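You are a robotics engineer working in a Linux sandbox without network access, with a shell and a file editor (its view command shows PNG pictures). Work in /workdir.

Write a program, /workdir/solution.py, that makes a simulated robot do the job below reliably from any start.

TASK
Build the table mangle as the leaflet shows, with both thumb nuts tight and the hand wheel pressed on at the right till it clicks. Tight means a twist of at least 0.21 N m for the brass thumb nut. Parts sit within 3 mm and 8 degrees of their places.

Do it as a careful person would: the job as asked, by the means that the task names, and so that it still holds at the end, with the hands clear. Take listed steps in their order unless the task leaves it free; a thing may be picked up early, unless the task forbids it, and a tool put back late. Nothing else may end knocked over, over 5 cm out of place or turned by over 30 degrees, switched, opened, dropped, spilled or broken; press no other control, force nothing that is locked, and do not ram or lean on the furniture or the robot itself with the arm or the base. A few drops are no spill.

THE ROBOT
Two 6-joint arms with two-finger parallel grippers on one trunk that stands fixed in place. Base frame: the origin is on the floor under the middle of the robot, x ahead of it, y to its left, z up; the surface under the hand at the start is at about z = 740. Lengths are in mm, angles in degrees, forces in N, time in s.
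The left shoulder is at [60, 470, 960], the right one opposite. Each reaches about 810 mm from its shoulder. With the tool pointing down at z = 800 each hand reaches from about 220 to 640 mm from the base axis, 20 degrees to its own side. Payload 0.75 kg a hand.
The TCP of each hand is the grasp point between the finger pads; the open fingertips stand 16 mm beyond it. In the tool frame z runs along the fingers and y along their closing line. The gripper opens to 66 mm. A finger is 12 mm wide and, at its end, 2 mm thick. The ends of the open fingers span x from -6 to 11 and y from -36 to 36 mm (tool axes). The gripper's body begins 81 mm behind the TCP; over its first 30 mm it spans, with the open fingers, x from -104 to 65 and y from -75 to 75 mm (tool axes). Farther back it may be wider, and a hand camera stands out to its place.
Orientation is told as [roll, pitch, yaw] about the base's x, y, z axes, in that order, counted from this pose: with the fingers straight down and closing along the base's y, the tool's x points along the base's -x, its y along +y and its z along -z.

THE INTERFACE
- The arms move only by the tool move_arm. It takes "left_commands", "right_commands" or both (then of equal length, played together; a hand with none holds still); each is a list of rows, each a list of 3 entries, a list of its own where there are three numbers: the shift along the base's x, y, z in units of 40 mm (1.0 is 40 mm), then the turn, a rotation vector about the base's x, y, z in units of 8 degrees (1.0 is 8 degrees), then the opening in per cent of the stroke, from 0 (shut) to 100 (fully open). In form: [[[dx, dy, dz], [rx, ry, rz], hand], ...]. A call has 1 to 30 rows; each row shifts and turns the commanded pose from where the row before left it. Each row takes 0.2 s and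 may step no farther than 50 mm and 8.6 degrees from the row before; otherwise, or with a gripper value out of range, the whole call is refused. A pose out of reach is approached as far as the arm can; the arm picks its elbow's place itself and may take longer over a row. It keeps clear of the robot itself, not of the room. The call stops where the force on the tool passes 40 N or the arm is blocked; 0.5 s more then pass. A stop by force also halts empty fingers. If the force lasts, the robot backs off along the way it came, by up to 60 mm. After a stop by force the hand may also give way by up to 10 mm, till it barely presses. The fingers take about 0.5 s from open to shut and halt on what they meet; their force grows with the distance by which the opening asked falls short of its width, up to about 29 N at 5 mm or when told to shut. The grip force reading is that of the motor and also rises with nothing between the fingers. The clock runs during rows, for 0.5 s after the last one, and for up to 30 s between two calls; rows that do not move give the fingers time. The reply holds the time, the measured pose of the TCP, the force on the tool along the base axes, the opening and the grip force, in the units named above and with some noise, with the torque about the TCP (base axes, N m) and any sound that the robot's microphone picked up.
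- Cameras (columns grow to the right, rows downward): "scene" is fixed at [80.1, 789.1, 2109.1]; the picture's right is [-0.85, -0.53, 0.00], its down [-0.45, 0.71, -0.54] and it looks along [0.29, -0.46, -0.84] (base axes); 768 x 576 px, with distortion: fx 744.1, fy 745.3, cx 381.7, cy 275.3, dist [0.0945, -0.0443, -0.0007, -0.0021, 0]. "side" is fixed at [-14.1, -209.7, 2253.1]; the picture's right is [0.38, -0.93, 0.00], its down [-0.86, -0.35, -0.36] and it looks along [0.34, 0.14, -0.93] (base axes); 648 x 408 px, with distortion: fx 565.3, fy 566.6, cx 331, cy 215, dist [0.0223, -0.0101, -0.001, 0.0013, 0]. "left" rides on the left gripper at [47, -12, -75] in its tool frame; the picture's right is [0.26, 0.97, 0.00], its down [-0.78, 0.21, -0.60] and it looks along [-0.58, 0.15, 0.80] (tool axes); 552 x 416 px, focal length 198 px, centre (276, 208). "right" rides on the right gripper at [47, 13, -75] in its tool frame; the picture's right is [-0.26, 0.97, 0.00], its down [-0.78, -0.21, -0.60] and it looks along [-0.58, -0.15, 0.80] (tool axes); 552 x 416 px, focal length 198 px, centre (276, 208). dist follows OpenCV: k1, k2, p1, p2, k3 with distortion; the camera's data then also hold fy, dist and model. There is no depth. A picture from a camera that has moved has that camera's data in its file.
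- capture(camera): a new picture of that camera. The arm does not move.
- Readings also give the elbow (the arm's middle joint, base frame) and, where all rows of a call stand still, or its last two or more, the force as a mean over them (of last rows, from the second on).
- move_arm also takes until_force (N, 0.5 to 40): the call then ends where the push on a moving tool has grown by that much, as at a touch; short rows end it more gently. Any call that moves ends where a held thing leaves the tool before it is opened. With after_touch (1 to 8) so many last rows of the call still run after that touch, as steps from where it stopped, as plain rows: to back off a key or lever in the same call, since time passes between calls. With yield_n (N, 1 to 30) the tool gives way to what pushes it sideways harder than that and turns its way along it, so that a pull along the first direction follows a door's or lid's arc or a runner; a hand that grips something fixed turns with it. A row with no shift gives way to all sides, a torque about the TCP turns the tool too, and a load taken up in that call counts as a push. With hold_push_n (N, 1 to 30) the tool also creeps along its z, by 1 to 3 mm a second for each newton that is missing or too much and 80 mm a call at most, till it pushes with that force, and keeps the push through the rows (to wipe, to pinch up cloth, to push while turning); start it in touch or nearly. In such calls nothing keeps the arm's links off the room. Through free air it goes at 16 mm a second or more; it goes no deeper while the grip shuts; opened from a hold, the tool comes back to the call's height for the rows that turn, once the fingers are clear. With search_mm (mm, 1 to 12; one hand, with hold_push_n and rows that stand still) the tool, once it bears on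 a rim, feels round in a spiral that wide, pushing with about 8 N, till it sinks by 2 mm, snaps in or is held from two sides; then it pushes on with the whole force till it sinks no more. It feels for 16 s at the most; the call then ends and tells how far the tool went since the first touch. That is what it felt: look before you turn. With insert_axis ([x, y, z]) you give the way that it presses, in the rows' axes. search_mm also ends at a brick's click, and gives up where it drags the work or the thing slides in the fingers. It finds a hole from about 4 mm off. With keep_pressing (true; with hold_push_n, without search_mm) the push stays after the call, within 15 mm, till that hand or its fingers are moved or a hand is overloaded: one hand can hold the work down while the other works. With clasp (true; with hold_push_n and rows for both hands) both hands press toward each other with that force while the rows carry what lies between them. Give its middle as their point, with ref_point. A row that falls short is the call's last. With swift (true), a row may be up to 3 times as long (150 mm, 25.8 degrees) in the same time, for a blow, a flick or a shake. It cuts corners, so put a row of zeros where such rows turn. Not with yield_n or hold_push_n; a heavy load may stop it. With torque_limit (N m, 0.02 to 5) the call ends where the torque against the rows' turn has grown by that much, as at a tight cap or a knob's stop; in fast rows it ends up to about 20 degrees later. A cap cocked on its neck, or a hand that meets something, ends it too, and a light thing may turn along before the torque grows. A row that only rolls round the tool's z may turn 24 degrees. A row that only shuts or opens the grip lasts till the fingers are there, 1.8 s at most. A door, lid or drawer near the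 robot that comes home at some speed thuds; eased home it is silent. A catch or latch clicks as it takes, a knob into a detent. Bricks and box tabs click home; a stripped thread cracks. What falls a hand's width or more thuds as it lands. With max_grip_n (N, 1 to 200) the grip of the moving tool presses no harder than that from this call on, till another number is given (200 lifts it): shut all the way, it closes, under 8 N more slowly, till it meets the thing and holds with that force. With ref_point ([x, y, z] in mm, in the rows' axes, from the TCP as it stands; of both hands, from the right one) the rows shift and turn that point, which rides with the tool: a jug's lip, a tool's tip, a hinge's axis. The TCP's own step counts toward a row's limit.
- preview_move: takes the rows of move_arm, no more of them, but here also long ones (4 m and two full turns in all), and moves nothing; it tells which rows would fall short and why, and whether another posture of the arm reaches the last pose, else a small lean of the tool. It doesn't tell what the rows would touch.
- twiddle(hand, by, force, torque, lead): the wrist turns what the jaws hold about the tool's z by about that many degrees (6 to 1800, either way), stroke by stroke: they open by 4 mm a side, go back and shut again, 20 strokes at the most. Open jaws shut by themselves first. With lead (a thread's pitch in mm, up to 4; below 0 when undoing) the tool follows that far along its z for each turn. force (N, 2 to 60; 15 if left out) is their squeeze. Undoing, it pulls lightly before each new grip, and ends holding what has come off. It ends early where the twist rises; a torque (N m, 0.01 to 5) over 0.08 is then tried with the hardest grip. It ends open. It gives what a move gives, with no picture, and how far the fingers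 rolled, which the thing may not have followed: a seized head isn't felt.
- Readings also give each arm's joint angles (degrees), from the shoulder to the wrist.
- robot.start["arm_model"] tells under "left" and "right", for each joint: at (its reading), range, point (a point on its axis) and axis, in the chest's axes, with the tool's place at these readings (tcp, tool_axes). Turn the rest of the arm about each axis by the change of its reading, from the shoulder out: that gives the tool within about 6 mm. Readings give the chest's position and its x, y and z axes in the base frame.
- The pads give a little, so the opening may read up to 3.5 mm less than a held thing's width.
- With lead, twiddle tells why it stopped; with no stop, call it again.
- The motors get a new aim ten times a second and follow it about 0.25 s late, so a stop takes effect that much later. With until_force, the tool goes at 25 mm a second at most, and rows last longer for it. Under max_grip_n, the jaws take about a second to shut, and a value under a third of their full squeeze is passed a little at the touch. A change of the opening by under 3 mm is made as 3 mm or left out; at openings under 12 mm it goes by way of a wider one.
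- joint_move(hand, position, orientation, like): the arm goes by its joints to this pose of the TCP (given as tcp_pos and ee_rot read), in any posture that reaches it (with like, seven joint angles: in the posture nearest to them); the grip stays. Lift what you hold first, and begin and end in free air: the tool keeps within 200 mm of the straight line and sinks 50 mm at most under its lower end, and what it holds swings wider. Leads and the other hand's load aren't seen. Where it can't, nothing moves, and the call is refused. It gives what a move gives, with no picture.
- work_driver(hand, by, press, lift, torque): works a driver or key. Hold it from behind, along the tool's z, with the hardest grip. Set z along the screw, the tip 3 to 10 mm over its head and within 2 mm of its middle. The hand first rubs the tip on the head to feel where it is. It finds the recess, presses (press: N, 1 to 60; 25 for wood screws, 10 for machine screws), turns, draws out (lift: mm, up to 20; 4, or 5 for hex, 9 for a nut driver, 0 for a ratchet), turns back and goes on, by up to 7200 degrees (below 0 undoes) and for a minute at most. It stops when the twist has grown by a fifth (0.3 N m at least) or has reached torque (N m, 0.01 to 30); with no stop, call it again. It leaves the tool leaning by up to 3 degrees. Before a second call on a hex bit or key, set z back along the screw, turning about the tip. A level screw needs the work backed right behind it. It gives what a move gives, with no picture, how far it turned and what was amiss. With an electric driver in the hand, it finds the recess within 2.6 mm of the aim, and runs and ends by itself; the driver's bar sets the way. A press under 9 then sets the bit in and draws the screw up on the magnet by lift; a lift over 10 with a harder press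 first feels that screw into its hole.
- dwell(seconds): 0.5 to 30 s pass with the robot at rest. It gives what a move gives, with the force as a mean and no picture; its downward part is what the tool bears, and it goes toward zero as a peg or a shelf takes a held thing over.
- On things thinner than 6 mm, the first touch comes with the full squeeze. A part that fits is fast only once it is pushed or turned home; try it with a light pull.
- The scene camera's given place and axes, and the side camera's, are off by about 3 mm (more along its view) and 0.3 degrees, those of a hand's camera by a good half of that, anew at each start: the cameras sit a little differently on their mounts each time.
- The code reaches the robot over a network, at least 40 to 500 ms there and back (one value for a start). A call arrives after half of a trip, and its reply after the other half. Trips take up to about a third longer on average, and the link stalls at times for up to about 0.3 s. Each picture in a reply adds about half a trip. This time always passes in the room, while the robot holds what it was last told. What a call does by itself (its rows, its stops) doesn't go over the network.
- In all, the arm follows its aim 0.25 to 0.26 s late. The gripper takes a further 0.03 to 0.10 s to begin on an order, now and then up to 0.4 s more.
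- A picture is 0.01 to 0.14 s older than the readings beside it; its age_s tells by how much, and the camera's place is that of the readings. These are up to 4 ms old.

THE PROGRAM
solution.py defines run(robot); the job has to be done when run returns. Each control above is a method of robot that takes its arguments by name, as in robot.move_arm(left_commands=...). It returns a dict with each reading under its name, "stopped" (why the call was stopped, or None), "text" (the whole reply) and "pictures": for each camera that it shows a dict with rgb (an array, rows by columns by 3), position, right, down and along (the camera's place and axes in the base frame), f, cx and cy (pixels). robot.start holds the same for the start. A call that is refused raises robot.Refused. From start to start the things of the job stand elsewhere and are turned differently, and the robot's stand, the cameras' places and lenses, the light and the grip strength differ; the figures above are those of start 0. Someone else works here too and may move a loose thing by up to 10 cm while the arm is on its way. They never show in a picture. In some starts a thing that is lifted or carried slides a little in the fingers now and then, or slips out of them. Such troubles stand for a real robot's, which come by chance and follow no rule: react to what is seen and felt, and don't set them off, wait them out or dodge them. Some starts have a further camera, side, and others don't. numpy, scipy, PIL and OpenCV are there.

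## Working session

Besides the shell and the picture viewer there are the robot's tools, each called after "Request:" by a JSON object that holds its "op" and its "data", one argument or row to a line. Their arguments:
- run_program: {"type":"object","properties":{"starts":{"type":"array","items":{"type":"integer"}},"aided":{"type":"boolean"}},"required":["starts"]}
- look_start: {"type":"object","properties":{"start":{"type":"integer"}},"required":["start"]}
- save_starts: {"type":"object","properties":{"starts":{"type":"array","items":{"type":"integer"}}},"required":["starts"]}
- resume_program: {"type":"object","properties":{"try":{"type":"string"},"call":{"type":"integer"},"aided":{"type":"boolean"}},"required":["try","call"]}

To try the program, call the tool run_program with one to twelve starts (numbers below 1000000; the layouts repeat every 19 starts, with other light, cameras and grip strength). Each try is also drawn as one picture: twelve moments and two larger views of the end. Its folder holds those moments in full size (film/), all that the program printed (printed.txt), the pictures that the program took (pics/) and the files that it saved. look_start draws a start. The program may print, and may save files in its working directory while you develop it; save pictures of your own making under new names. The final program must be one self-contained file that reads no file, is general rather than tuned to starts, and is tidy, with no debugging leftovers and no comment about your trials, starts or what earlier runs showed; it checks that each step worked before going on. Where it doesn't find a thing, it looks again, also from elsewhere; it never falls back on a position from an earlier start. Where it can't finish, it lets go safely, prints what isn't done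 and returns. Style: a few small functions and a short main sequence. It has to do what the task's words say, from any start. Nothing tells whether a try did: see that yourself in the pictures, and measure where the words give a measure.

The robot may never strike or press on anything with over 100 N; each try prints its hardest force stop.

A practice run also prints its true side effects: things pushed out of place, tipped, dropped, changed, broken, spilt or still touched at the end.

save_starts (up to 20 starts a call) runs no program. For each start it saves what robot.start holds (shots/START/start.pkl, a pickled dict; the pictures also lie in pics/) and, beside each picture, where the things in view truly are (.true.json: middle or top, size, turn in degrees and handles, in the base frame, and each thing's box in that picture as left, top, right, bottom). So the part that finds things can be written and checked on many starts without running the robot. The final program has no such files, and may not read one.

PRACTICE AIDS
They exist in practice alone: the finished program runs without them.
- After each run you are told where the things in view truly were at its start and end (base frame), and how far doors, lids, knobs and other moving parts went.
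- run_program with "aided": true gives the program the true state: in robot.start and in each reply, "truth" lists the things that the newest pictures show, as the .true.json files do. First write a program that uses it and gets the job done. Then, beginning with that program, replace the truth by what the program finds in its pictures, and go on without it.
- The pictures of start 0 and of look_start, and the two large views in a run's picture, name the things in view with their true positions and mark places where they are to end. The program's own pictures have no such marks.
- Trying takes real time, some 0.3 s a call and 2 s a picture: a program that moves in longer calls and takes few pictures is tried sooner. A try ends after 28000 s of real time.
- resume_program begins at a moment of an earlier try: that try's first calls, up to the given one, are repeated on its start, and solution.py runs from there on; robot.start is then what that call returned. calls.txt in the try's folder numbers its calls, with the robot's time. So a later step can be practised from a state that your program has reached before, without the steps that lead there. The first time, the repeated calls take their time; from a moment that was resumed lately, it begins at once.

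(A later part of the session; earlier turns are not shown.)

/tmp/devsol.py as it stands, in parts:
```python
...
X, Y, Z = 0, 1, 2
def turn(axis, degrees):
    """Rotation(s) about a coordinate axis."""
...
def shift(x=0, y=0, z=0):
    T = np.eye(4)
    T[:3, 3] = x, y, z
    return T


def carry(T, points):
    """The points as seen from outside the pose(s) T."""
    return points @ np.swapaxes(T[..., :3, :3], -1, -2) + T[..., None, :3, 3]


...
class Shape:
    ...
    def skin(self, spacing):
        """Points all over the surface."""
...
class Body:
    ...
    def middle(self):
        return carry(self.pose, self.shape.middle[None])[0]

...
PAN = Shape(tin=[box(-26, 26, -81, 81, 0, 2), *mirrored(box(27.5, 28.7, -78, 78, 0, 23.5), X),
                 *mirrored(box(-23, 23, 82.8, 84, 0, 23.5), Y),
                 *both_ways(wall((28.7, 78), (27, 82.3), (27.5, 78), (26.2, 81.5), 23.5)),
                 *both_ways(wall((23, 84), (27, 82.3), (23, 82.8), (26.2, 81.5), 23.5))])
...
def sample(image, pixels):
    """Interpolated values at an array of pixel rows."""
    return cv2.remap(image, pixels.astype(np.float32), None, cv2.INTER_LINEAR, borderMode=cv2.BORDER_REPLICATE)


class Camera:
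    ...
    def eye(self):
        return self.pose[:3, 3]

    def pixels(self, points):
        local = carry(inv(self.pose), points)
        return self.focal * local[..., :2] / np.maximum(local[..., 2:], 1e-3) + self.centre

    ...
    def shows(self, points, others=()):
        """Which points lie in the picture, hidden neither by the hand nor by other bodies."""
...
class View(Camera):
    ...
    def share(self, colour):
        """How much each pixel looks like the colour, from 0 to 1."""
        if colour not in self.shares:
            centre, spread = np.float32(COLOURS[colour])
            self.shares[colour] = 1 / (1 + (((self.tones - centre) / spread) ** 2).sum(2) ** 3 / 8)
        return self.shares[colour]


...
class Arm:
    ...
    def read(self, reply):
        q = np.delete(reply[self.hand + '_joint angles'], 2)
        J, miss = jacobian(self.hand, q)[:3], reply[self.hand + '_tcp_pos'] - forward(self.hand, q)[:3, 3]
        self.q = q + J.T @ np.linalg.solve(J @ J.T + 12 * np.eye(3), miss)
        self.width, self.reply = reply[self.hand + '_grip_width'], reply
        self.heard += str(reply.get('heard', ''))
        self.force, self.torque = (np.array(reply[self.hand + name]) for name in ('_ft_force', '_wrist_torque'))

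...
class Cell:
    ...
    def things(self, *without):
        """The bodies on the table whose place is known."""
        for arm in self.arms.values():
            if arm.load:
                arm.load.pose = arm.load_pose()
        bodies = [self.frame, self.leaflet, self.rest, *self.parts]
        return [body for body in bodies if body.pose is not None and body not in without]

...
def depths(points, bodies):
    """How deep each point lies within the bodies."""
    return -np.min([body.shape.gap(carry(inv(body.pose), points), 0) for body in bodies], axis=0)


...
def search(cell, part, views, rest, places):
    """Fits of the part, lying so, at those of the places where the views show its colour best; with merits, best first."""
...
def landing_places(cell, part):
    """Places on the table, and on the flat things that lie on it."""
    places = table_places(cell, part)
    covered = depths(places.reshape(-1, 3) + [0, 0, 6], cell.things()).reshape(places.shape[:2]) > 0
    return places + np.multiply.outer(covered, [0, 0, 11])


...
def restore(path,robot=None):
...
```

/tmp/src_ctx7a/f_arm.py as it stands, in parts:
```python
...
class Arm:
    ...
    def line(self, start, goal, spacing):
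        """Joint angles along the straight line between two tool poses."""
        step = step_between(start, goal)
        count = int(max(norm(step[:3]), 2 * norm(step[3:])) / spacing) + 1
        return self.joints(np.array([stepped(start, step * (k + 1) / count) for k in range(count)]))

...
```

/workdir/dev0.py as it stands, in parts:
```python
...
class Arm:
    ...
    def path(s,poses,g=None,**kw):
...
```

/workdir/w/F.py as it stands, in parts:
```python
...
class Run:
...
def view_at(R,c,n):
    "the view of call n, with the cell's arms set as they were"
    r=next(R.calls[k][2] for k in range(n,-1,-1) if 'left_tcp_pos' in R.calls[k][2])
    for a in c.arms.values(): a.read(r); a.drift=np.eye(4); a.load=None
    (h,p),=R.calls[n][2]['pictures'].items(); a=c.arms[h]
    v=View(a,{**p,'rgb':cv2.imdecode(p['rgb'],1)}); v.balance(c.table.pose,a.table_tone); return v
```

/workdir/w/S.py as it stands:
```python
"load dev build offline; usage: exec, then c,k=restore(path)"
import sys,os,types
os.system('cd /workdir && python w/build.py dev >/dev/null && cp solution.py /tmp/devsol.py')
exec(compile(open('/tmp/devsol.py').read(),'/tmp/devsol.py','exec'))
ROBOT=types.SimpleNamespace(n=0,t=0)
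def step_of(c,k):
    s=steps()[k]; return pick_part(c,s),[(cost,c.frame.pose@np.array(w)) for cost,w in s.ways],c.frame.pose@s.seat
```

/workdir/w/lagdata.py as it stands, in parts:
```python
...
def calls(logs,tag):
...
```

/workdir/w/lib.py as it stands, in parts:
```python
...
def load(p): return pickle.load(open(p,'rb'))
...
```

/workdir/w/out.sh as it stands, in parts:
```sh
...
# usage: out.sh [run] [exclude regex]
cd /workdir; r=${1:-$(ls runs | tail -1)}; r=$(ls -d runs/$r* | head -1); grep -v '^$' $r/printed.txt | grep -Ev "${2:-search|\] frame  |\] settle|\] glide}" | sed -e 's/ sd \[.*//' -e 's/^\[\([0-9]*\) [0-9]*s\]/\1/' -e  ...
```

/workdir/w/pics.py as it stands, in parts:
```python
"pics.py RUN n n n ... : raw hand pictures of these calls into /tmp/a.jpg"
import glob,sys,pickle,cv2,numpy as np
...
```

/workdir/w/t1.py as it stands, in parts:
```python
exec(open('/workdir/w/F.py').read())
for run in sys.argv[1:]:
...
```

```bash
cd /workdir && grep -H ' held ' runs/05[0-4]_*/printed.txt runs/047_*/printed.txt | awk '{for(i=1;i<=NF;i++) if($i=="left"||$i=="right"){ if($(i+1)<0.3) print $1,$4,$5,$i,$(i+1),$(i+2); break}}' | sed 's/runs\///; s/\/printed.txt//' | awk '{k=$1; sub(/:.*/,"",k); a[k]=a[k]" | "$0} END{for(k in a) print substr(a[k],1,600)}'; grep -c ' held ' runs/054_*/printed.txt | head -3; cat src/f_arm.py | sed -n 1,175p
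```

```text
 | 050_start62:[693 buffer left left 0.14 11 | 050_start62:[722 buffer left left 0.27 9
 | 054_start79:[895 thumb nut left 0.27 30
 | 053_start72:[274 drip pan left 0.25 30
 | 054_start83:[146 drip pan left 0.16 11 | 054_start83:[171 drip pan left 0.11 8 | 054_start83:[194 drip pan left 0.14 10 | 054_start83:[217 drip pan left 0.16 11 | 054_start83:[240 drip pan left 0.22 15 | 054_start83:[248 drip pan left 0.26 18
runs/054_start76/printed.txt:81
runs/054_start77/printed.txt:0
runs/054_start78/printed.txt:82
# ---------------------------------------------------------------- moving one arm

STROKE = 66.0
ROW_GRAIN = np.repeat([0.1, 0.01], 3)  # to which the robot rounds a row's shift and turn
ARM_WEIGHTS = np.array([9.5, 6.9, 3.7])  # N, lumped at the elbow, the wrist and the TCP
SOFTNESS = np.array([0, 0.171, 0.14, 0.53, 0.4, 0])  # degrees that each joint sags under 1 N m
GIVE = np.array([0.8, 0.27, 0.3, 1.2, 0.37, 0])  # the same for what the hand pushes against
FRICTION, FRICTION_GROWTH = np.array([0.07, 0.29, 0.45, 0.19, 0.2, 0.14]), np.array([0, 0.082, 0, 0, 0, 0])
MOST_STRAIN = 11.2  # N m; near this torque the shoulder rises slowly, beyond it not at all
MOST_WAIST_TORQUE = 7.7
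ROUGH, FINE = np.array([4, 4, 6, 2, 2, 2]), np.array([1.5, 1.5, 2, 1.5, 1.5, 1.5])


class Stopped(Trouble):
    """The robot ended a move early."""


class Arm:
    """One arm. Poses are true ones; joint angles are as the arm reads them.

    A joint sags under its load, and only moves once its aim is far enough ahead to overcome
    its friction; so all aims lead by that much."""

    def __init__(self, robot, hand):
        self.robot, self.hand = robot, hand
        self.errors, self.drift, self.opening, self.load, self.heard = np.zeros(15), np.eye(4), 100, None, ''
        self.read(robot.start)
        self.forget_aim()
        picture = robot.start['pictures'][hand]
        self.focal, self.centre = picture['f'], np.array([picture['cx'], picture['cy']])
        self.mount = inv(forward(hand, self.q)) @ camera_pose(picture)
        self.table_tone = None

    def read(self, reply):
        q = np.delete(reply[self.hand + '_joint angles'], 2)
        J, miss = jacobian(self.hand, q)[:3], reply[self.hand + '_tcp_pos'] - forward(self.hand, q)[:3, 3]
        self.q = q + J.T @ np.linalg.solve(J @ J.T + 12 * np.eye(3), miss)
        self.width, self.reply = reply[self.hand + '_grip_width'], reply
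        self.heard += str(reply.get('heard', ''))
        self.force, self.torque = (np.array(reply[self.hand + name]) for name in ('_ft_force', '_wrist_torque'))

    def base(self):
        return self.drift @ shift(*self.errors[12:])

    def tool(self, q=None):
        return self.base() @ forward(self.hand, (self.q if q is None else q) + self.errors[:6])

    def load_pose(self):
        return self.tool() @ self.load.in_tool

    def joints(self, tool, bend=None):
        bend = self.q[4] if bend is None else bend
        return inverse(self.hand, inv(self.base()) @ tool, bend) - self.errors[:6]

    def camera_in_tool(self):
        return self.mount @ pose_of(self.errors[6:12])

    def pieces(self, q, width):
        """Shapes of the arm, with their poses at joint angles q and the spacing to test them at."""
        upper, fore, _, tool = (self.base() @ link for link in links(self.hand, q + self.errors[:6]))
        return [(UPPER_LINK, upper, 25), (FORE_LINK, fore, 12), *hand_pieces(self.hand, tool, width)]

    def bodies(self):
        return [Body(shape, pose) for shape, pose, _ in self.pieces(self.q, self.width)]

    def torques(self, q, load=None):
        """What each joint has to bear against gravity."""
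        load = load or self.load
        nudged = links(self.hand, np.asarray(q)[..., None, :] + 0.01 * np.eye(7, 6))[1:]
        energy = np.stack([link[..., 2, 3] for link in nudged], -1) @ (ARM_WEIGHTS + [0, 0, load.weight if load else 0])
        return np.degrees(energy[..., :6] - energy[..., 6:]) / 10

    def strain(self, q, load=None):
        return -self.torques(q, load)[..., 1]

    def aims(self, q, heading):
        """Joint aims that leave the arm at q, each joint having last moved the way of its heading."""
        torques = self.torques(q)
        return q + SOFTNESS * torques + heading * (FRICTION + FRICTION_GROWTH * abs(torques))

    def forget_aim(self):
        self.aim, self.aim_known, self.heading = forward(self.hand, self.q), False, np.zeros(6)

    def take_in(self, reply):
        self.read(reply)
        if reply['stopped'] or 'out of reach' in reply['text']:
            self.forget_aim()
        if reply['stopped']:
            raise Stopped(f'the {self.hand} arm was {reply["stopped"]}')

    def send(self, aims, lengths, fingers=None, **options):
        """Sets the fingers, if asked, and plays rows that lead through the poses; each takes at least its length in rows."""
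        rows = []
        if fingers is not None:
            self.opening = float(np.clip(100 * fingers / STROKE, 0, 100))
            rows.append([[0, 0, 0], [0, 0, 0], self.opening])
        for aim, length in zip(aims, lengths):
            step = step_between(self.aim, aim)
            for left in range(int(max(norm(step[:3]) / 48, norm(step[3:]) / 8.3, length)) + 1, 0, -1):
                step = np.round(step_between(self.aim, aim) / left / ROW_GRAIN) * ROW_GRAIN
                rows.append([(step[:3] / 40).tolist(), (step[3:] / 8).tolist(), self.opening])
                self.aim = stepped(self.aim, step)
        for i in range(0, len(rows), 30):
            try:
                self.take_in(self.robot.move_arm(**{self.hand + '_commands': rows[i:i + 30]}, **options))
            except self.robot.Refused as refusal:
                self.forget_aim()
                raise Trouble(f'the {self.hand} arm refused a move: {refusal}')

    def set_fingers(self, width, **options):
        self.send([self.aim], [0], width, **options)

    def drive(self, path, pace=0, push=np.zeros(3), **options):
        """Goes through the joint angles of the path; each takes one row, or pace rows if that is more.

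        The joints lead by as much more as they give way when the hand exerts the force push."""
        path = np.array(path)
        if np.isnan(path).any() or abs(np.diff([self.q, *path], axis=0)).max() > 45:
            raise Trouble(f'the {self.hand} arm cannot go that way')
        if not self.aim_known:
            self.joint_move(self.q)
        steps, headings = np.diff([self.q, *path], axis=0), []
        for step in steps:
            self.heading = np.where(abs(step) > 0.04 / len(path), np.sign(step), self.heading * 0.5 ** (1 / len(path)))
            headings.append(self.heading)
        rising_rate = np.maximum(2.2 * (MOST_STRAIN + 0.3 - self.strain(path)), 0.3)
        lead = GIVE * np.degrees(push @ jacobian(self.hand, path[-1])[:3]) / 1000
        self.send(forward(self.hand, self.aims(path, np.array(headings)) + lead),
                  np.maximum(-steps[:, 1] / rising_rate, pace - 1), **options)

    def joint_move(self, q):
        """Returns whether the robot took the move."""
        heading = np.clip(q - self.q, -1, 1)
        aim = self.aims(q, heading)
        tool = forward(self.hand, aim)
        angles = Rotation.from_matrix((tool @ turn(Y, 180))[:3, :3]).as_euler('xyz', degrees=True)
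        try:
            reply = self.robot.joint_move(hand=self.hand, position=tool[:3, 3].tolist(),
                                          orientation=angles.tolist(), like=np.insert(aim, 2, 0).tolist())
        except self.robot.Refused:
            return False
        self.aim, self.aim_known, self.heading = tool, True, heading
        self.take_in(reply)
        return True

    def swing(self, q):
        """Goes straight through joint space to joint angles nearby; by rows where the shoulder needs time."""
        heavy = q[1] < self.q[1] - 2 and self.strain([self.q, q]).max() > 9.8
        if heavy or not self.joint_move(q):
            self.drive(fill_in([self.q, q], 30)[1:])
        if abs(q - self.q).max() > 20:
            raise Trouble(f'the {self.hand} arm did not get where it was sent')

    def glide(self, goal, spacing=8, **options):
        """Goes straight to the tool pose, by about spacing mm a row."""
        start, step = self.tool(), step_between(self.tool(), goal)
        count = int(max(norm(step[:3]), 2 * norm(step[3:])) / spacing) + 1
        self.drive(self.joints(np.array([stepped(start, step * (k + 1) / count) for k in range(count)])), **options)

    def settle(self, goal, within=FINE, tries=6, point=np.eye(4)):
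        """Corrects until the pose point, which rides with the tool, is where the goal puts it.

        Returns the step that is left."""
        for k in range(tries + 1):
            here = self.tool() @ point
            miss = step_between(here, goal @ point)
            if norm(miss / within) < 1 or k == tries:
                return miss
            J = step_between(here, self.tool(self.q + 0.01 * np.eye(6)) @ point).T / 0.01 / within[:, None]
            damping = np.diag([1, 3, 1, 1, 1, 1]) * 0.06 / within[3] ** 2
            self.drive([self.q + np.linalg.solve(J.T @ J + damping, J.T @ (miss / within))])


def hand_pieces(hand, tool, width):
    return [(PALM[hand], tool, 9), *[(FINGER, pose, 4) for pose in finger_poses(tool, width)]]
```

```bash
cd /workdir && cut -c1-220 runs/054_start83/printed.txt | sed -n '112,400p' | grep -v '^ *$' | grep -v -E 'approach|slide' | head -70
```

```text
[260 438s] search drip pan [0.72, 0.67, 0.66, 0.63] 0.37 [ 740.6  323.7  780.  -112.    89.9   23.1]
[260 438s] search drip pan [0.45, 0.36, 0.35] 0.17 [ 802.4  296.7  774.8 -180.     0.    87.5]
[265 455s] search drip pan [] [] []
[265 455s] search drip pan [0.59, 0.56, 0.48, 0.39] 0.32 [741.8 329.9 780.  -63.6  89.9 -90.2]
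[265 455s] search drip pan [] [] []
[265 455s] flat drip pan left 0.30 158 [ 0.   5.4 -1.9 -0.  -0.  18.9] sd [0.4 0.3 0.6 0.3 0.4 0.3]
[265 455s] propped drip pan left 0.34 156 [ 0.5  1.  -0.7  0.1  0.9  0.9] sd [0.9 0.4 0.3 0.3 0.5 0.6]
[265 455s] merits -78 -65 517 [743.9 338.  780. ] [752.3 338.  788.7]
[270 470s] search drip pan [] [] []
[270 470s] search drip pan [0.62, 0.42, 0.38] 0.24 [775.2 327.7 780.  109.9  89.8 -73.5]
[270 470s] search drip pan [0.43, 0.43, 0.37, 0.33] 0.25 [ 768.1  221.2  763.8 -180.    -0.  -119.4]
[270 470s] flat drip pan left 0.24 163 [ 2.6  9.3  0.1 -0.2 -0.  19.1] sd [0.6 0.4 1.  0.3 0.3 0.3]
[270 470s] propped drip pan left 0.29 204 [ 0.3  0.  -0.2  0.1  0.3 -0. ] sd [1.3 0.4 0.4 0.2 0.5 0.6]
[270 470s] merits -165 -140 683 [763.5 328.4 780. ] [766.5 330.  787. ]
[279 493s] search drip pan [0.26, 0.17] 0.11 [612.6 -92.4 740.3   0.   -0.   -3.7]
[279 493s] search drip pan [0.61, 0.61, 0.54, 0.54] 0.38 [ 710.  -135.4  769.     1.9   89.9  144.3]
[279 493s] search drip pan [0.22, 0.2, 0.19, 0.18] 0.08 [ 626.1 -103.8  763.8 -180.    -0.    46.4]
[279 493s] flat drip pan right 0.38 179 [ 7.6 -8.3 -0.4  0.   0.  -0.1] sd [0.5 0.8 1.2 0.4 0.3 0.2]
[279 493s] propped drip pan right 0.31 123 [ 0.6 -0.1  0.  -0.   0.4 -0.1] sd [0.9 0.6 0.3 0.2 0.6 0.4]
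[279 493s] merits 41 16 464 [ 700.7 -128.3  769. ] [ 698.5 -125.6  766.1]
no way to bring the drip pan to its place
[282 511s] search drip pan [0.46, 0.35, 0.26] 0.18 [ 459.7 -542.5  740.3    0.    -0.   163.3]
[286 518s] search drip pan [0.46, 0.37, 0.35, 0.32] 0.18 [ 459.7 -542.5  740.3    0.    -0.   163.3]
[286 518s] search drip pan [0.83, 0.67, 0.66, 0.62] 0.49 [ 439.3 -479.9  769.   175.3   90.   170.8]
[286 518s] search drip pan [0.55, 0.54, 0.51, 0.5] 0.26 [ 478.1 -545.9  763.8  180.     0.     0.8]
[292 548s] search drip pan [0.41, 0.36, 0.21, 0.17] 0.19 [ 454.6 -537.9  740.3    0.     0.     0.1]
[292 548s] search drip pan [0.55, 0.39, 0.35, 0.3] 0.31 [ 438.6 -544.3  769.  -173.    89.8  -79.7]
[292 548s] search drip pan [0.59, 0.55, 0.44, 0.44] 0.31 [ 452.  -556.9  763.8  180.    -0.    91.5]
[292 548s] flat drip pan right 0.13 105 [  0.9   0.4  -0.5   0.   -0.1 -21.1] sd [1.1 0.9 0.9 0.4 0.4 0.8]
[292 548s] propped drip pan right 0.17 112 [-0.  -1.1  0.1 -0.3  0.1 -0. ] sd [0.8 1.1 1.2 1.1 1.1 0.7]
[292 548s] merits 57 75 784 [ 352.  -468.6  752.1] [ 344.3 -471.4  760.9]
[298 575s] search drip pan [] [] []
[298 575s] search drip pan [0.61, 0.57, 0.52, 0.46] 0.35 [ 699.3 -208.8  769.  -138.    89.9  -67. ]
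[298 575s] search drip pan [] [] []
[298 575s] flat drip pan right 0.18 55 [-1.3 -2.8  0.3  0.  -0.   0.5] sd [0.8 1.  1.1 0.4 0.4 0.6]
[298 575s] propped drip pan right 0.26 178 [-0.2  0.4 -0.5 -0.1 -0.3 -0.6] sd [1.1 0.5 0.6 0.4 0.7 1. ]
[298 575s] merits -78 -3 296 [ 708.2 -178.2  769. ] [ 700.3 -173.5  779.1]
[302 584s] search drip pan [0.4, 0.33, 0.24] 0.21 [ 383.5 -534.3  740.3   -0.1    0.   167.2]
[302 584s] search drip pan [0.65, 0.44, 0.43, 0.3] 0.37 [ 325.7 -507.3  769.     2.7   89.5 -176.4]
[302 584s] search drip pan [0.48, 0.47, 0.4, 0.39] 0.28 [ 385.1 -530.1  763.8  179.9   -0.   166. ]
[302 584s] flat drip pan right 0.37 158 [-13.8  -3.6  -0.4  -0.1   0.5 -14. ] sd [1.1 1.2 1.3 0.4 0.4 0.6]
[302 584s] propped drip pan right 0.42 185 [ 0.  0. -0. -0.  0.  0.] sd [1.4 1.3 1.1 0.6 0.6 0.7]
[302 584s] merits 157 166 422 [ 314.  -507.5  769.1] [ 316.  -507.5  770.8]
[307 602s] search drip pan [0.56, 0.42, 0.41, 0.39] 0.3 [ 541.4 -501.3  740.3   -0.    -0.   -90.4]
[307 602s] search drip pan [0.58, 0.55, 0.54, 0.52] 0.33 [ 694.8 -157.5  769.    46.4   90.    54.8]
[307 602s] search drip pan [0.69, 0.68, 0.4, 0.39] 0.39 [ 527.9 -502.   763.8  180.    -0.    89.8]
[315 630s] search drip pan [0.31, 0.3, 0.29, 0.22] 0.14 [ 502.8 -551.5  740.3    0.1    0.   101.2]
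[315 630s] search drip pan [0.73, 0.4, 0.32, 0.31] 0.45 [ 546.3 -546.1  769.   -79.4   89.8 -169.1]
[315 630s] search drip pan [0.41, 0.4, 0.37, 0.34] 0.21 [ 433.  -540.2  763.8  179.8   -0.1 -119.7]
[315 630s] flat drip pan right 0.45 191 [  2.3 -19.2   0.1  -0.    0.2  15.3] sd [0.6 0.5 0.4 0.4 0.3 0.4]
[315 630s] propped drip pan right 0.44 322 [-1.3 -0.7  0.4 -0.3 -0.4  0.6] sd [0.7 0.5 0.2 0.2 0.4 0.5]
[315 630s] merits 136 302 418 [ 546.3 -557.8  769. ] [ 434.9 -535.2  763.6]
no way to bring the drip pan to its place
[319 654s] search drip pan [0.44, 0.28, 0.26] 0.23 [ 348.7 -476.3  740.3   -0.     0.    92.1]
[321 658s] search drip pan [0.35, 0.32, 0.28, 0.26] 0.16 [ 349.  -477.2  740.3   -0.     0.1   91.7]
[321 658s] search drip pan [0.68, 0.67, 0.55, 0.54] 0.41 [ 717.8 -219.7  769.   -98.    89.9  170. ]
[321 658s] search drip pan [0.64, 0.64, 0.52, 0.51] 0.38 [ 604.6 -507.4  763.8  180.    -0.    90. ]
[328 685s] search drip pan [] [] []
[328 685s] search drip pan [0.75, 0.57, 0.52, 0.49] 0.46 [ 722.5 -152.3  769.     1.3   89.7  106.5]
[328 685s] search drip pan [] [] []
[328 685s] flat drip pan right 0.46 232 [ 8.5  2.9  0.6  0.3  0.  15.2] sd [0.8 0.3 0.8 0.2 0.4 0.1]
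[328 685s] propped drip pan right 0.34 227 [-0.2  0.4 -0.1 -0.1  0.3 -0.6] sd [1.  0.7 0.1 0.1 0.3 0.7]
[328 685s] merits 51 87 494 [ 719.4 -140.9  769.1] [ 724.1 -140.3  771.3]
no way to bring the drip pan to its place
[333 700s] search drip pan [0.43, 0.39, 0.31] 0.2 [ 348.2  -80.4  740.3    0.    -0.  -179.9]
[337 706s] search drip pan [0.41, 0.4, 0.39, 0.38] 0.19 [ 347.1 -133.9  740.3   -0.     0.   177.9]
[337 706s] search drip pan [0.69, 0.66, 0.45, 0.45] 0.37 [ 333.  -117.4  769.  -106.8   90.    73.4]
[337 706s] search drip pan [0.75, 0.71, 0.57, 0.56] 0.42 [ 460.9 -548.5  763.8 -179.9   -0.1   87.8]
[345 737s] search drip pan [0.28, 0.27] 0.12 [ 373.4 -536.   740.3   -0.     0.   170.2]
[345 737s] search drip pan [0.39, 0.32, 0.27, 0.24] 0.2 [ 423.1 -520.7  769.    76.7   89.8   80.9]
```

```bash
cd /workdir && cut -c1-200 runs/054_start83/printed.txt | sed -n '103,112p'; cat > /tmp/t4.py <<'E'
exec(open('/workdir/w/F.py').read())
run='054_start83'
R=Run(run); c,k=restore(f'/workdir/runs/{run}/snap_0.pkl')
pan=[p for p in c.parts if p.shape is PAN][0]; pan.pose=None
print([ (xyz(r)) for r in pan.rests])
ims=[]
for n in range(250,480):
    if R.calls[n][0]!='capture': continue
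    v=view_at(R,c,n); p=np.array([[527,471,752.]])
    if v.shows(p)[0] and norm(v.eye()-p)<520:
        fits=search(c,pan,[v],pan.rests[0],landing_places(c,pan))
        print(n,norm(v.eye()-p),[(round(m,2),xyz(f.pose)[[0,1,5]]) for m,f in fits][:3])
        u,w=v.pixels(p)[0].astype(int); cut=lambda m:cv2.resize(cv2.getRectSubPix(np.float32(m),(240,180),(float(u),float(w))),(480,360))
        ims.append(np.hstack([cut(v.rgb)[...,::-1],cut(np.dstack([v.share('tin')]*3)*255)]))
        if len(ims)>2: break
cv2.imwrite('/tmp/a.jpg',np.vstack(ims))
E
timeout 500 python -u /tmp/t4.py | cut -c1-250
```

```text
[238 401s] slide 4.0 -0.2 [-3.5  0.1 -4.   0.8  0.5 -1.3] [ 0.1 -0.7 -6.1]
[240 403s] held drip pan left 0.22 15 [  0.3   0.    4.6   0.1 -17.1   0.6] sd [2.9 0.2 0.7 0.3 2.  0.8]
[240 403s] frame  left 0.59 65 [ 0.3  0.4  0.5 -0.1  0.   0.1] sd [0.4 0.5 0.4 0.2 0.2 0.1]
the drip pan has shifted in the fingers
[241 405s] put:l c0.6 w1 t23 az51^ L27 z0
[248 420s] held drip pan left 0.26 18 [-0.  -0.   0.  -0.1  0.  -0.1] sd [0.1 0.1 0.1 0.2 0.3 0.2]
[250 424s] lay [ 2.5  4.1 -1.2  0.3 -0.3 -0.1]
[258 434s] search drip pan [0.23, 0.19] 0.06 [ 787.   208.9  740.3    0.     0.  -179. ]
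[260 438s] search drip pan [0.23, 0.21, 0.2, 0.18] 0.06 [ 787.   208.9  740.3    0.     0.  -179. ]
[260 438s] search drip pan [0.72, 0.67, 0.66, 0.63] 0.37 [ 740.6  323.7  780.  -112.    89.9   23.1]
[array([0., 0., 0., 0., 0., 0.]), array([-5.5,  0. , 28.7, -0. , 90. ,  0. ]), array([ -0. ,   0. ,  23.5, 180. ,   0. , 180. ])]
[0 0s] search drip pan [0.24, 0.19, 0.16] 0.07 [ 789.   210.9  740.3    0.1    0.  -176.6]
256 375.3287228344579 [(0.24, array([ 789. ,  210.9, -176.6])), (0.19, array([843.3, 298.2,  -4. ])), (0.16, array([863.8, 391.7, 151.4]))]
[0 0s] search drip pan [0.23, 0.19] 0.06 [ 787.2  208.7  740.3    0.     0.  -179.1]
258 375.34029936003355 [(0.23, array([ 787.2,  208.7, -179.1])), (0.19, array([844.2, 299.4,  -7.1]))]
[0 0s] search drip pan [0.27, 0.2] 0.08 [845.6 401.1 740.3   0.    0.  -32. ]
260 458.9859353270867 [(0.27, array([845.6, 401.1, -32. ])), (0.2, array([793.1, 231.8, 176.4]))]<sys>:0: UserWarning: Gimbal lock detected. Setting third angle to zero since it is not possible to uniquely determine all angles.
[ WARN:0@8.559] global loadsave.cpp:1063 imwrite_ Unsupported depth image for selected encoder is fallbacked to CV_8U.
```

View /tmp/a.jpg

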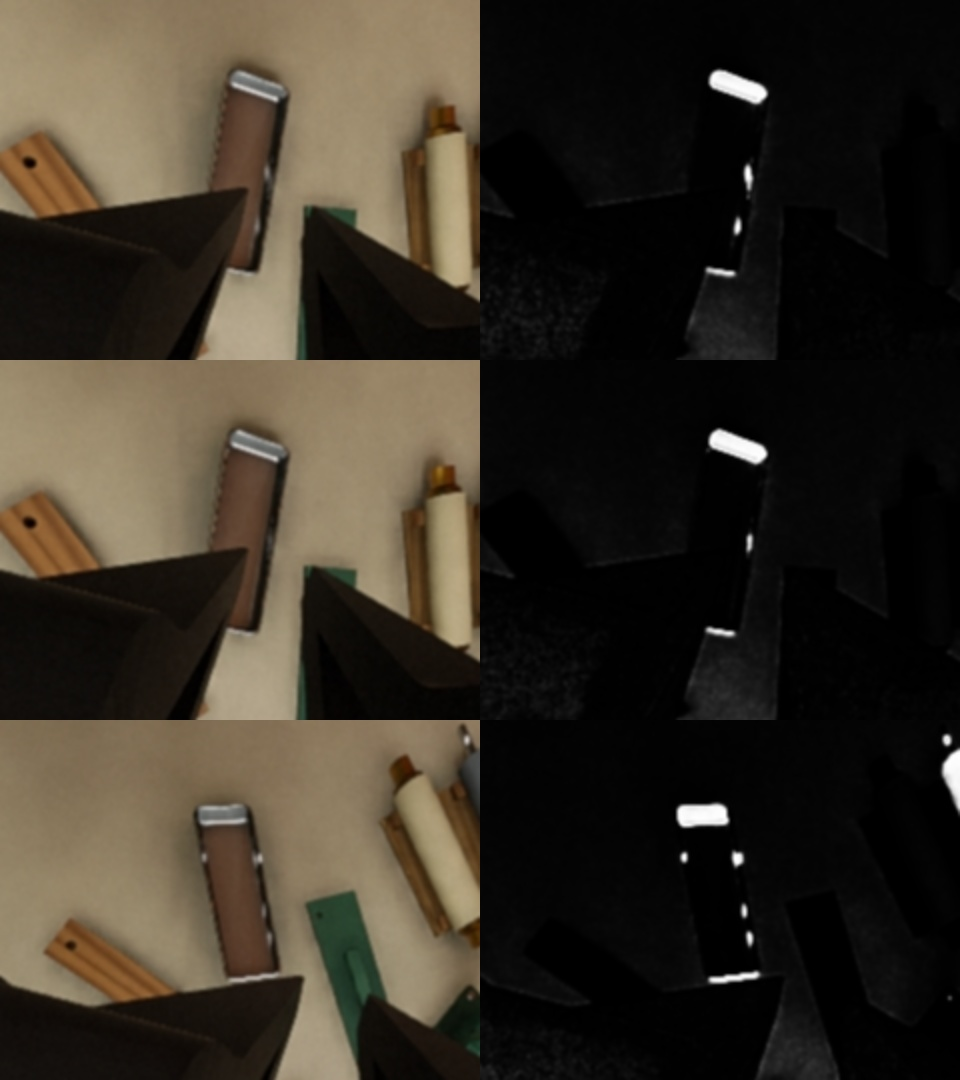

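```bash
cd /workdir && cat > /tmp/t5.py <<'E'
exec(open('/workdir/w/F.py').read())
import warnings; warnings.simplefilter('ignore')
ims=[]; store=[]
for d in sorted(glob.glob('/workdir/runs/047_*')+glob.glob('/workdir/runs/054_*')):
    run=d.split('/')[-1]
    if not os.path.exists(d+'/snap_0.pkl') or not glob.glob(d+'/log_00.pkl'): continue
    R=Run.__new__(Run); R.calls=[e for e in load(d+'/log_00.pkl') if 'refused' not in e[2]]
    c,k=restore(d+'/snap_0.pkl'); N=load(d+'/snap_0.pkl')['n']
    pan=[p for p in c.parts if p.shape is PAN][0]; got=[]
    for n in range(N,5,-1):
        if R.calls[n][0]!='capture': continue
        v=view_at(R,c,n); p=pan.middle()[None]
        if v.shows(carry(pan.pose,pan.shape.skin(10)),c.things(pan)).mean()>0.8 and norm(v.eye()-p)<560:
            u,w=v.pixels(p)[0].astype(int); got.append(cv2.getRectSubPix(np.float32(v.rgb),(130,110),(float(u),float(w)))[...,::-1])
        if len(got)==4: break
    ims.append(np.hstack((got*4)[:4])); print(run,len(got),end=' ')
while len(ims)%3: ims.append(ims[0]*0)
cv2.imwrite('/tmp/a.jpg',np.uint8(np.vstack([np.hstack(ims[i:i+3]) for i in range(0,len(ims),3)])))
E
timeout 550 python -u /tmp/t5.py | cut -c1-600
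```

```text
054_start76 3 054_start78 3 Traceback (most recent call last):
  File "/tmp/t5.py", line 16, in <module>
    ims.append(np.hstack((got*4)[:4])); print(run,len(got),end=' ')
               ~~~~~~~~~^^^^^^^^^^^^^
    return _nx.concatenate(arrs, 1, dtype=dtype, casting=casting)
           ~~~~~~~~~~~~~~~^^^^^^^^^^^^^^^^^^^^^^^^^^^^^^^^^^^^^^^
ValueError: need at least one array to concatenate
```

View /tmp/a.jpg

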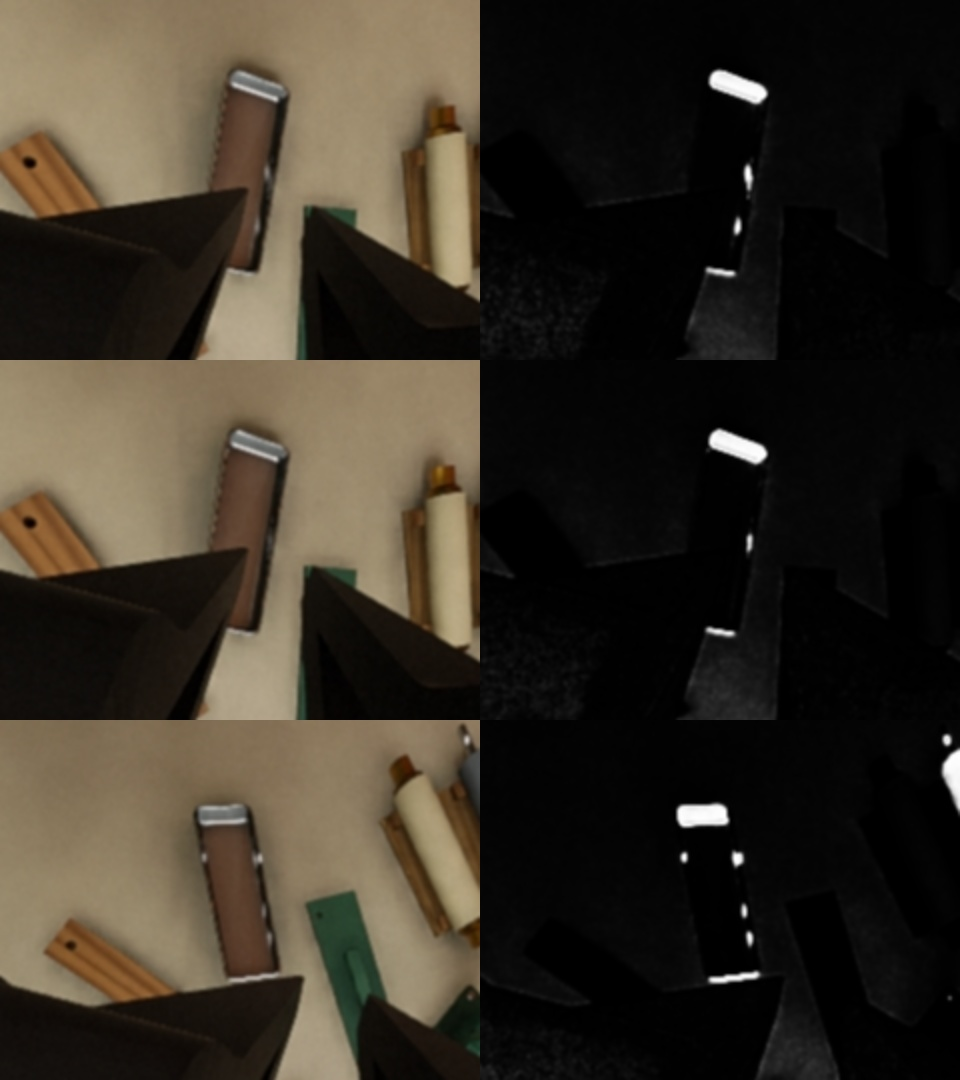

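```bash
cd /workdir && ls runs/*/log*.pkl | cut -d/ -f2 | uniq | tr '\n' ' '; sed -i 's/mean()>0.8 and norm(v.eye()-p)<560/mean()>0.55 and norm(v.eye()-p)<620/; s/    ims.append(np.hstack/    got and ims.append(np.hstack/; s/047_\*/05[0-3]_*/' /tmp/t5.py; timeout 550 python -u /tmp/t5.py | cut -c1-600
```

```text
008_start2 009_start2 010_start2 013_start2 014_start20 014_start24 014_start26 015_start20 016_start20 017_start20 018_start20 019_start20 020_start20 021_start20 022_start20 023_start20 024_start20 025_start20 026_start20 027_start20 028_start20 029_start20 030_start20 031_start20 032_start20 033_start20 034_start20 035_start20 036_start20 037_start20 038_start20 039_start20 040_start20 041_start20 042_start22 042_start28 042_start32 044_start44 044_start45 045_start38 045_start40 045_start42 045_start43 045_start44 045_start50 045_start52 045_start53 047_start42 047_start43 047_start48 047_start53 051_start62 052_start72 054_start76 054_start77 054_start78 054_start79 054_start80 054_start81 054_start83 054_start84 054_start85 054_start86 054_start87 054_start88 054_start76 4 054_start78 4 054_start79 4 054_start80 4 054_start81 3 054_start83 2 054_start84 4 054_start85 4 054_start86 4 054_start87 4 
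```

View /tmp/a.jpg

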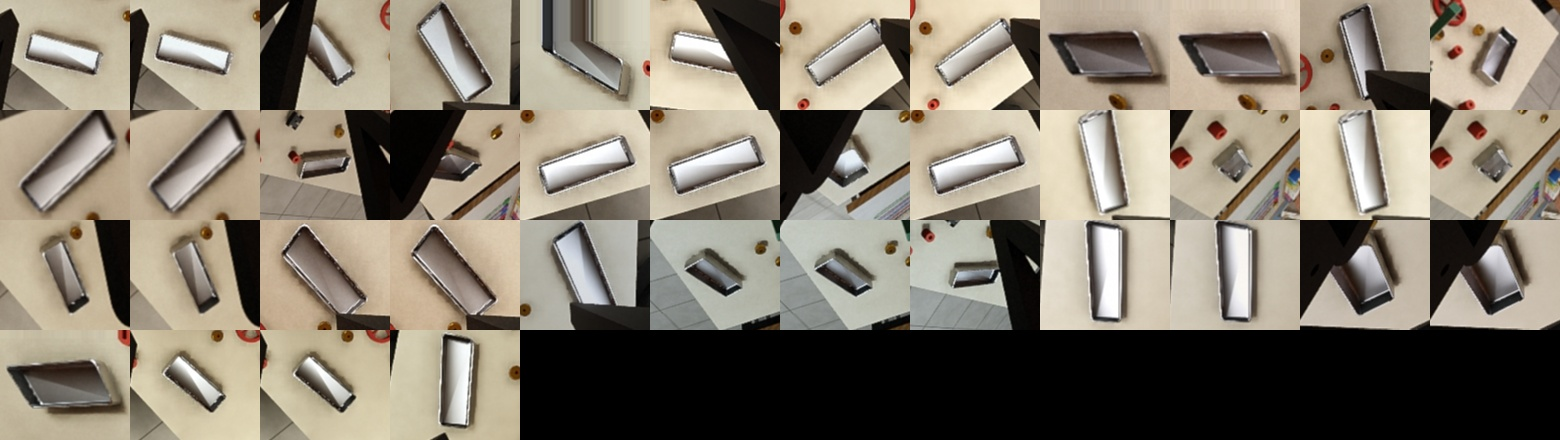

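```bash
cd /workdir && cat > /tmp/t6.py <<'E'
exec(open('/workdir/w/F.py').read())
import warnings; warnings.simplefilter('ignore')
P=[];Tb=[]; views=[]
G=np.array(list(itertools.product(range(-20,21,5),range(-70,71,7),[2.])))
for d in sorted(glob.glob('/workdir/runs/054_*')):
    run=d.split('/')[-1]
    if not os.path.exists(d+'/snap_0.pkl'): continue
    R=Run.__new__(Run); R.calls=[e for e in load(d+'/log_00.pkl') if 'refused' not in e[2]]
    c,k=restore(d+'/snap_0.pkl'); N=load(d+'/snap_0.pkl')['n']
    pan=[p for p in c.parts if p.shape is PAN][0]
    for n in list(range(N,5,-1))+([256,258,260] if '83' in run else []):
        if R.calls[n][0]!='capture': continue
        if n>200: pan.pose=shift(527,471,740)@turn(Z,50+90)
        v=view_at(R,c,n); p=carry(pan.pose,G); p=p[v.shows(p,c.things(pan))]
        if len(p)>60 and norm(v.eye()-p[0])<600:
            t=sample(v.tones,v.pixels(p)[None])[0]; P.append(t)
            if n>200 or np.median(t,0)[0]>.12: print(run,n,np.round(np.percentile(t,[15,50,85],axis=0).T,2).tolist())
            q=carry(c.table.pose,np.array(list(itertools.product(range(-250,80,7),range(-600,600,7),[0.]))))
            q=q[v.shows(q,c.things())]; q=q[depths(q,c.things())<-0.001] if 0 else q
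            Tb.append(sample(v.tones,v.pixels(q)[None])[0])
P=np.vstack(P);Tb=np.vstack(Tb); ims=[]
for a,b,ra,rb in ((0,1,(-.4,.7),(-.6,.5)),(0,2,(-.4,.7),(-2.5,.6)),(1,2,(-.6,.5),(-2.5,.6))):
    h=[np.log1p(np.histogram2d(X[:,b],X[:,a],110,[rb,ra])[0]) for X in (P,Tb)]
    im=cv2.resize(np.uint8(np.dstack([h[1]/h[1].max()*255,h[1]/h[1].max()*255,h[0]/h[0].max()*255]))[::-1],(440,440),interpolation=0)
    for x in np.arange(-2.5,1,.1):
        cv2.line(im,(int((x-ra[0])/(ra[1]-ra[0])*440),430-430*(abs(x)<.01)),(int((x-ra[0])/(ra[1]-ra[0])*440),440),(255,255,255))
        y=int(440-(x-rb[0])/(rb[1]-rb[0])*440); cv2.line(im,(0,y),(10+430*int(abs(x)<.01),y),(255,255,255))
    ims.append(im)
cv2.imwrite('/tmp/a.jpg',np.hstack(ims))
E
sed -i 's/430-430\*(abs(x)<.01)/430-430*int(abs(x)<.01)/' /tmp/t6.py; timeout 550 python -u /tmp/t6.py | cut -c1-200
```

```text
054_start83 256 [[0.22, 0.24, 0.27], [-0.14, -0.11, -0.09], [-0.98, -0.85, -0.75]]
054_start83 258 [[0.22, 0.25, 0.27], [-0.15, -0.12, -0.1], [-1.01, -0.9, -0.79]]
054_start83 260 [[0.23, 0.27, 0.3], [-0.16, -0.14, -0.11], [-1.04, -0.94, -0.86]]
```

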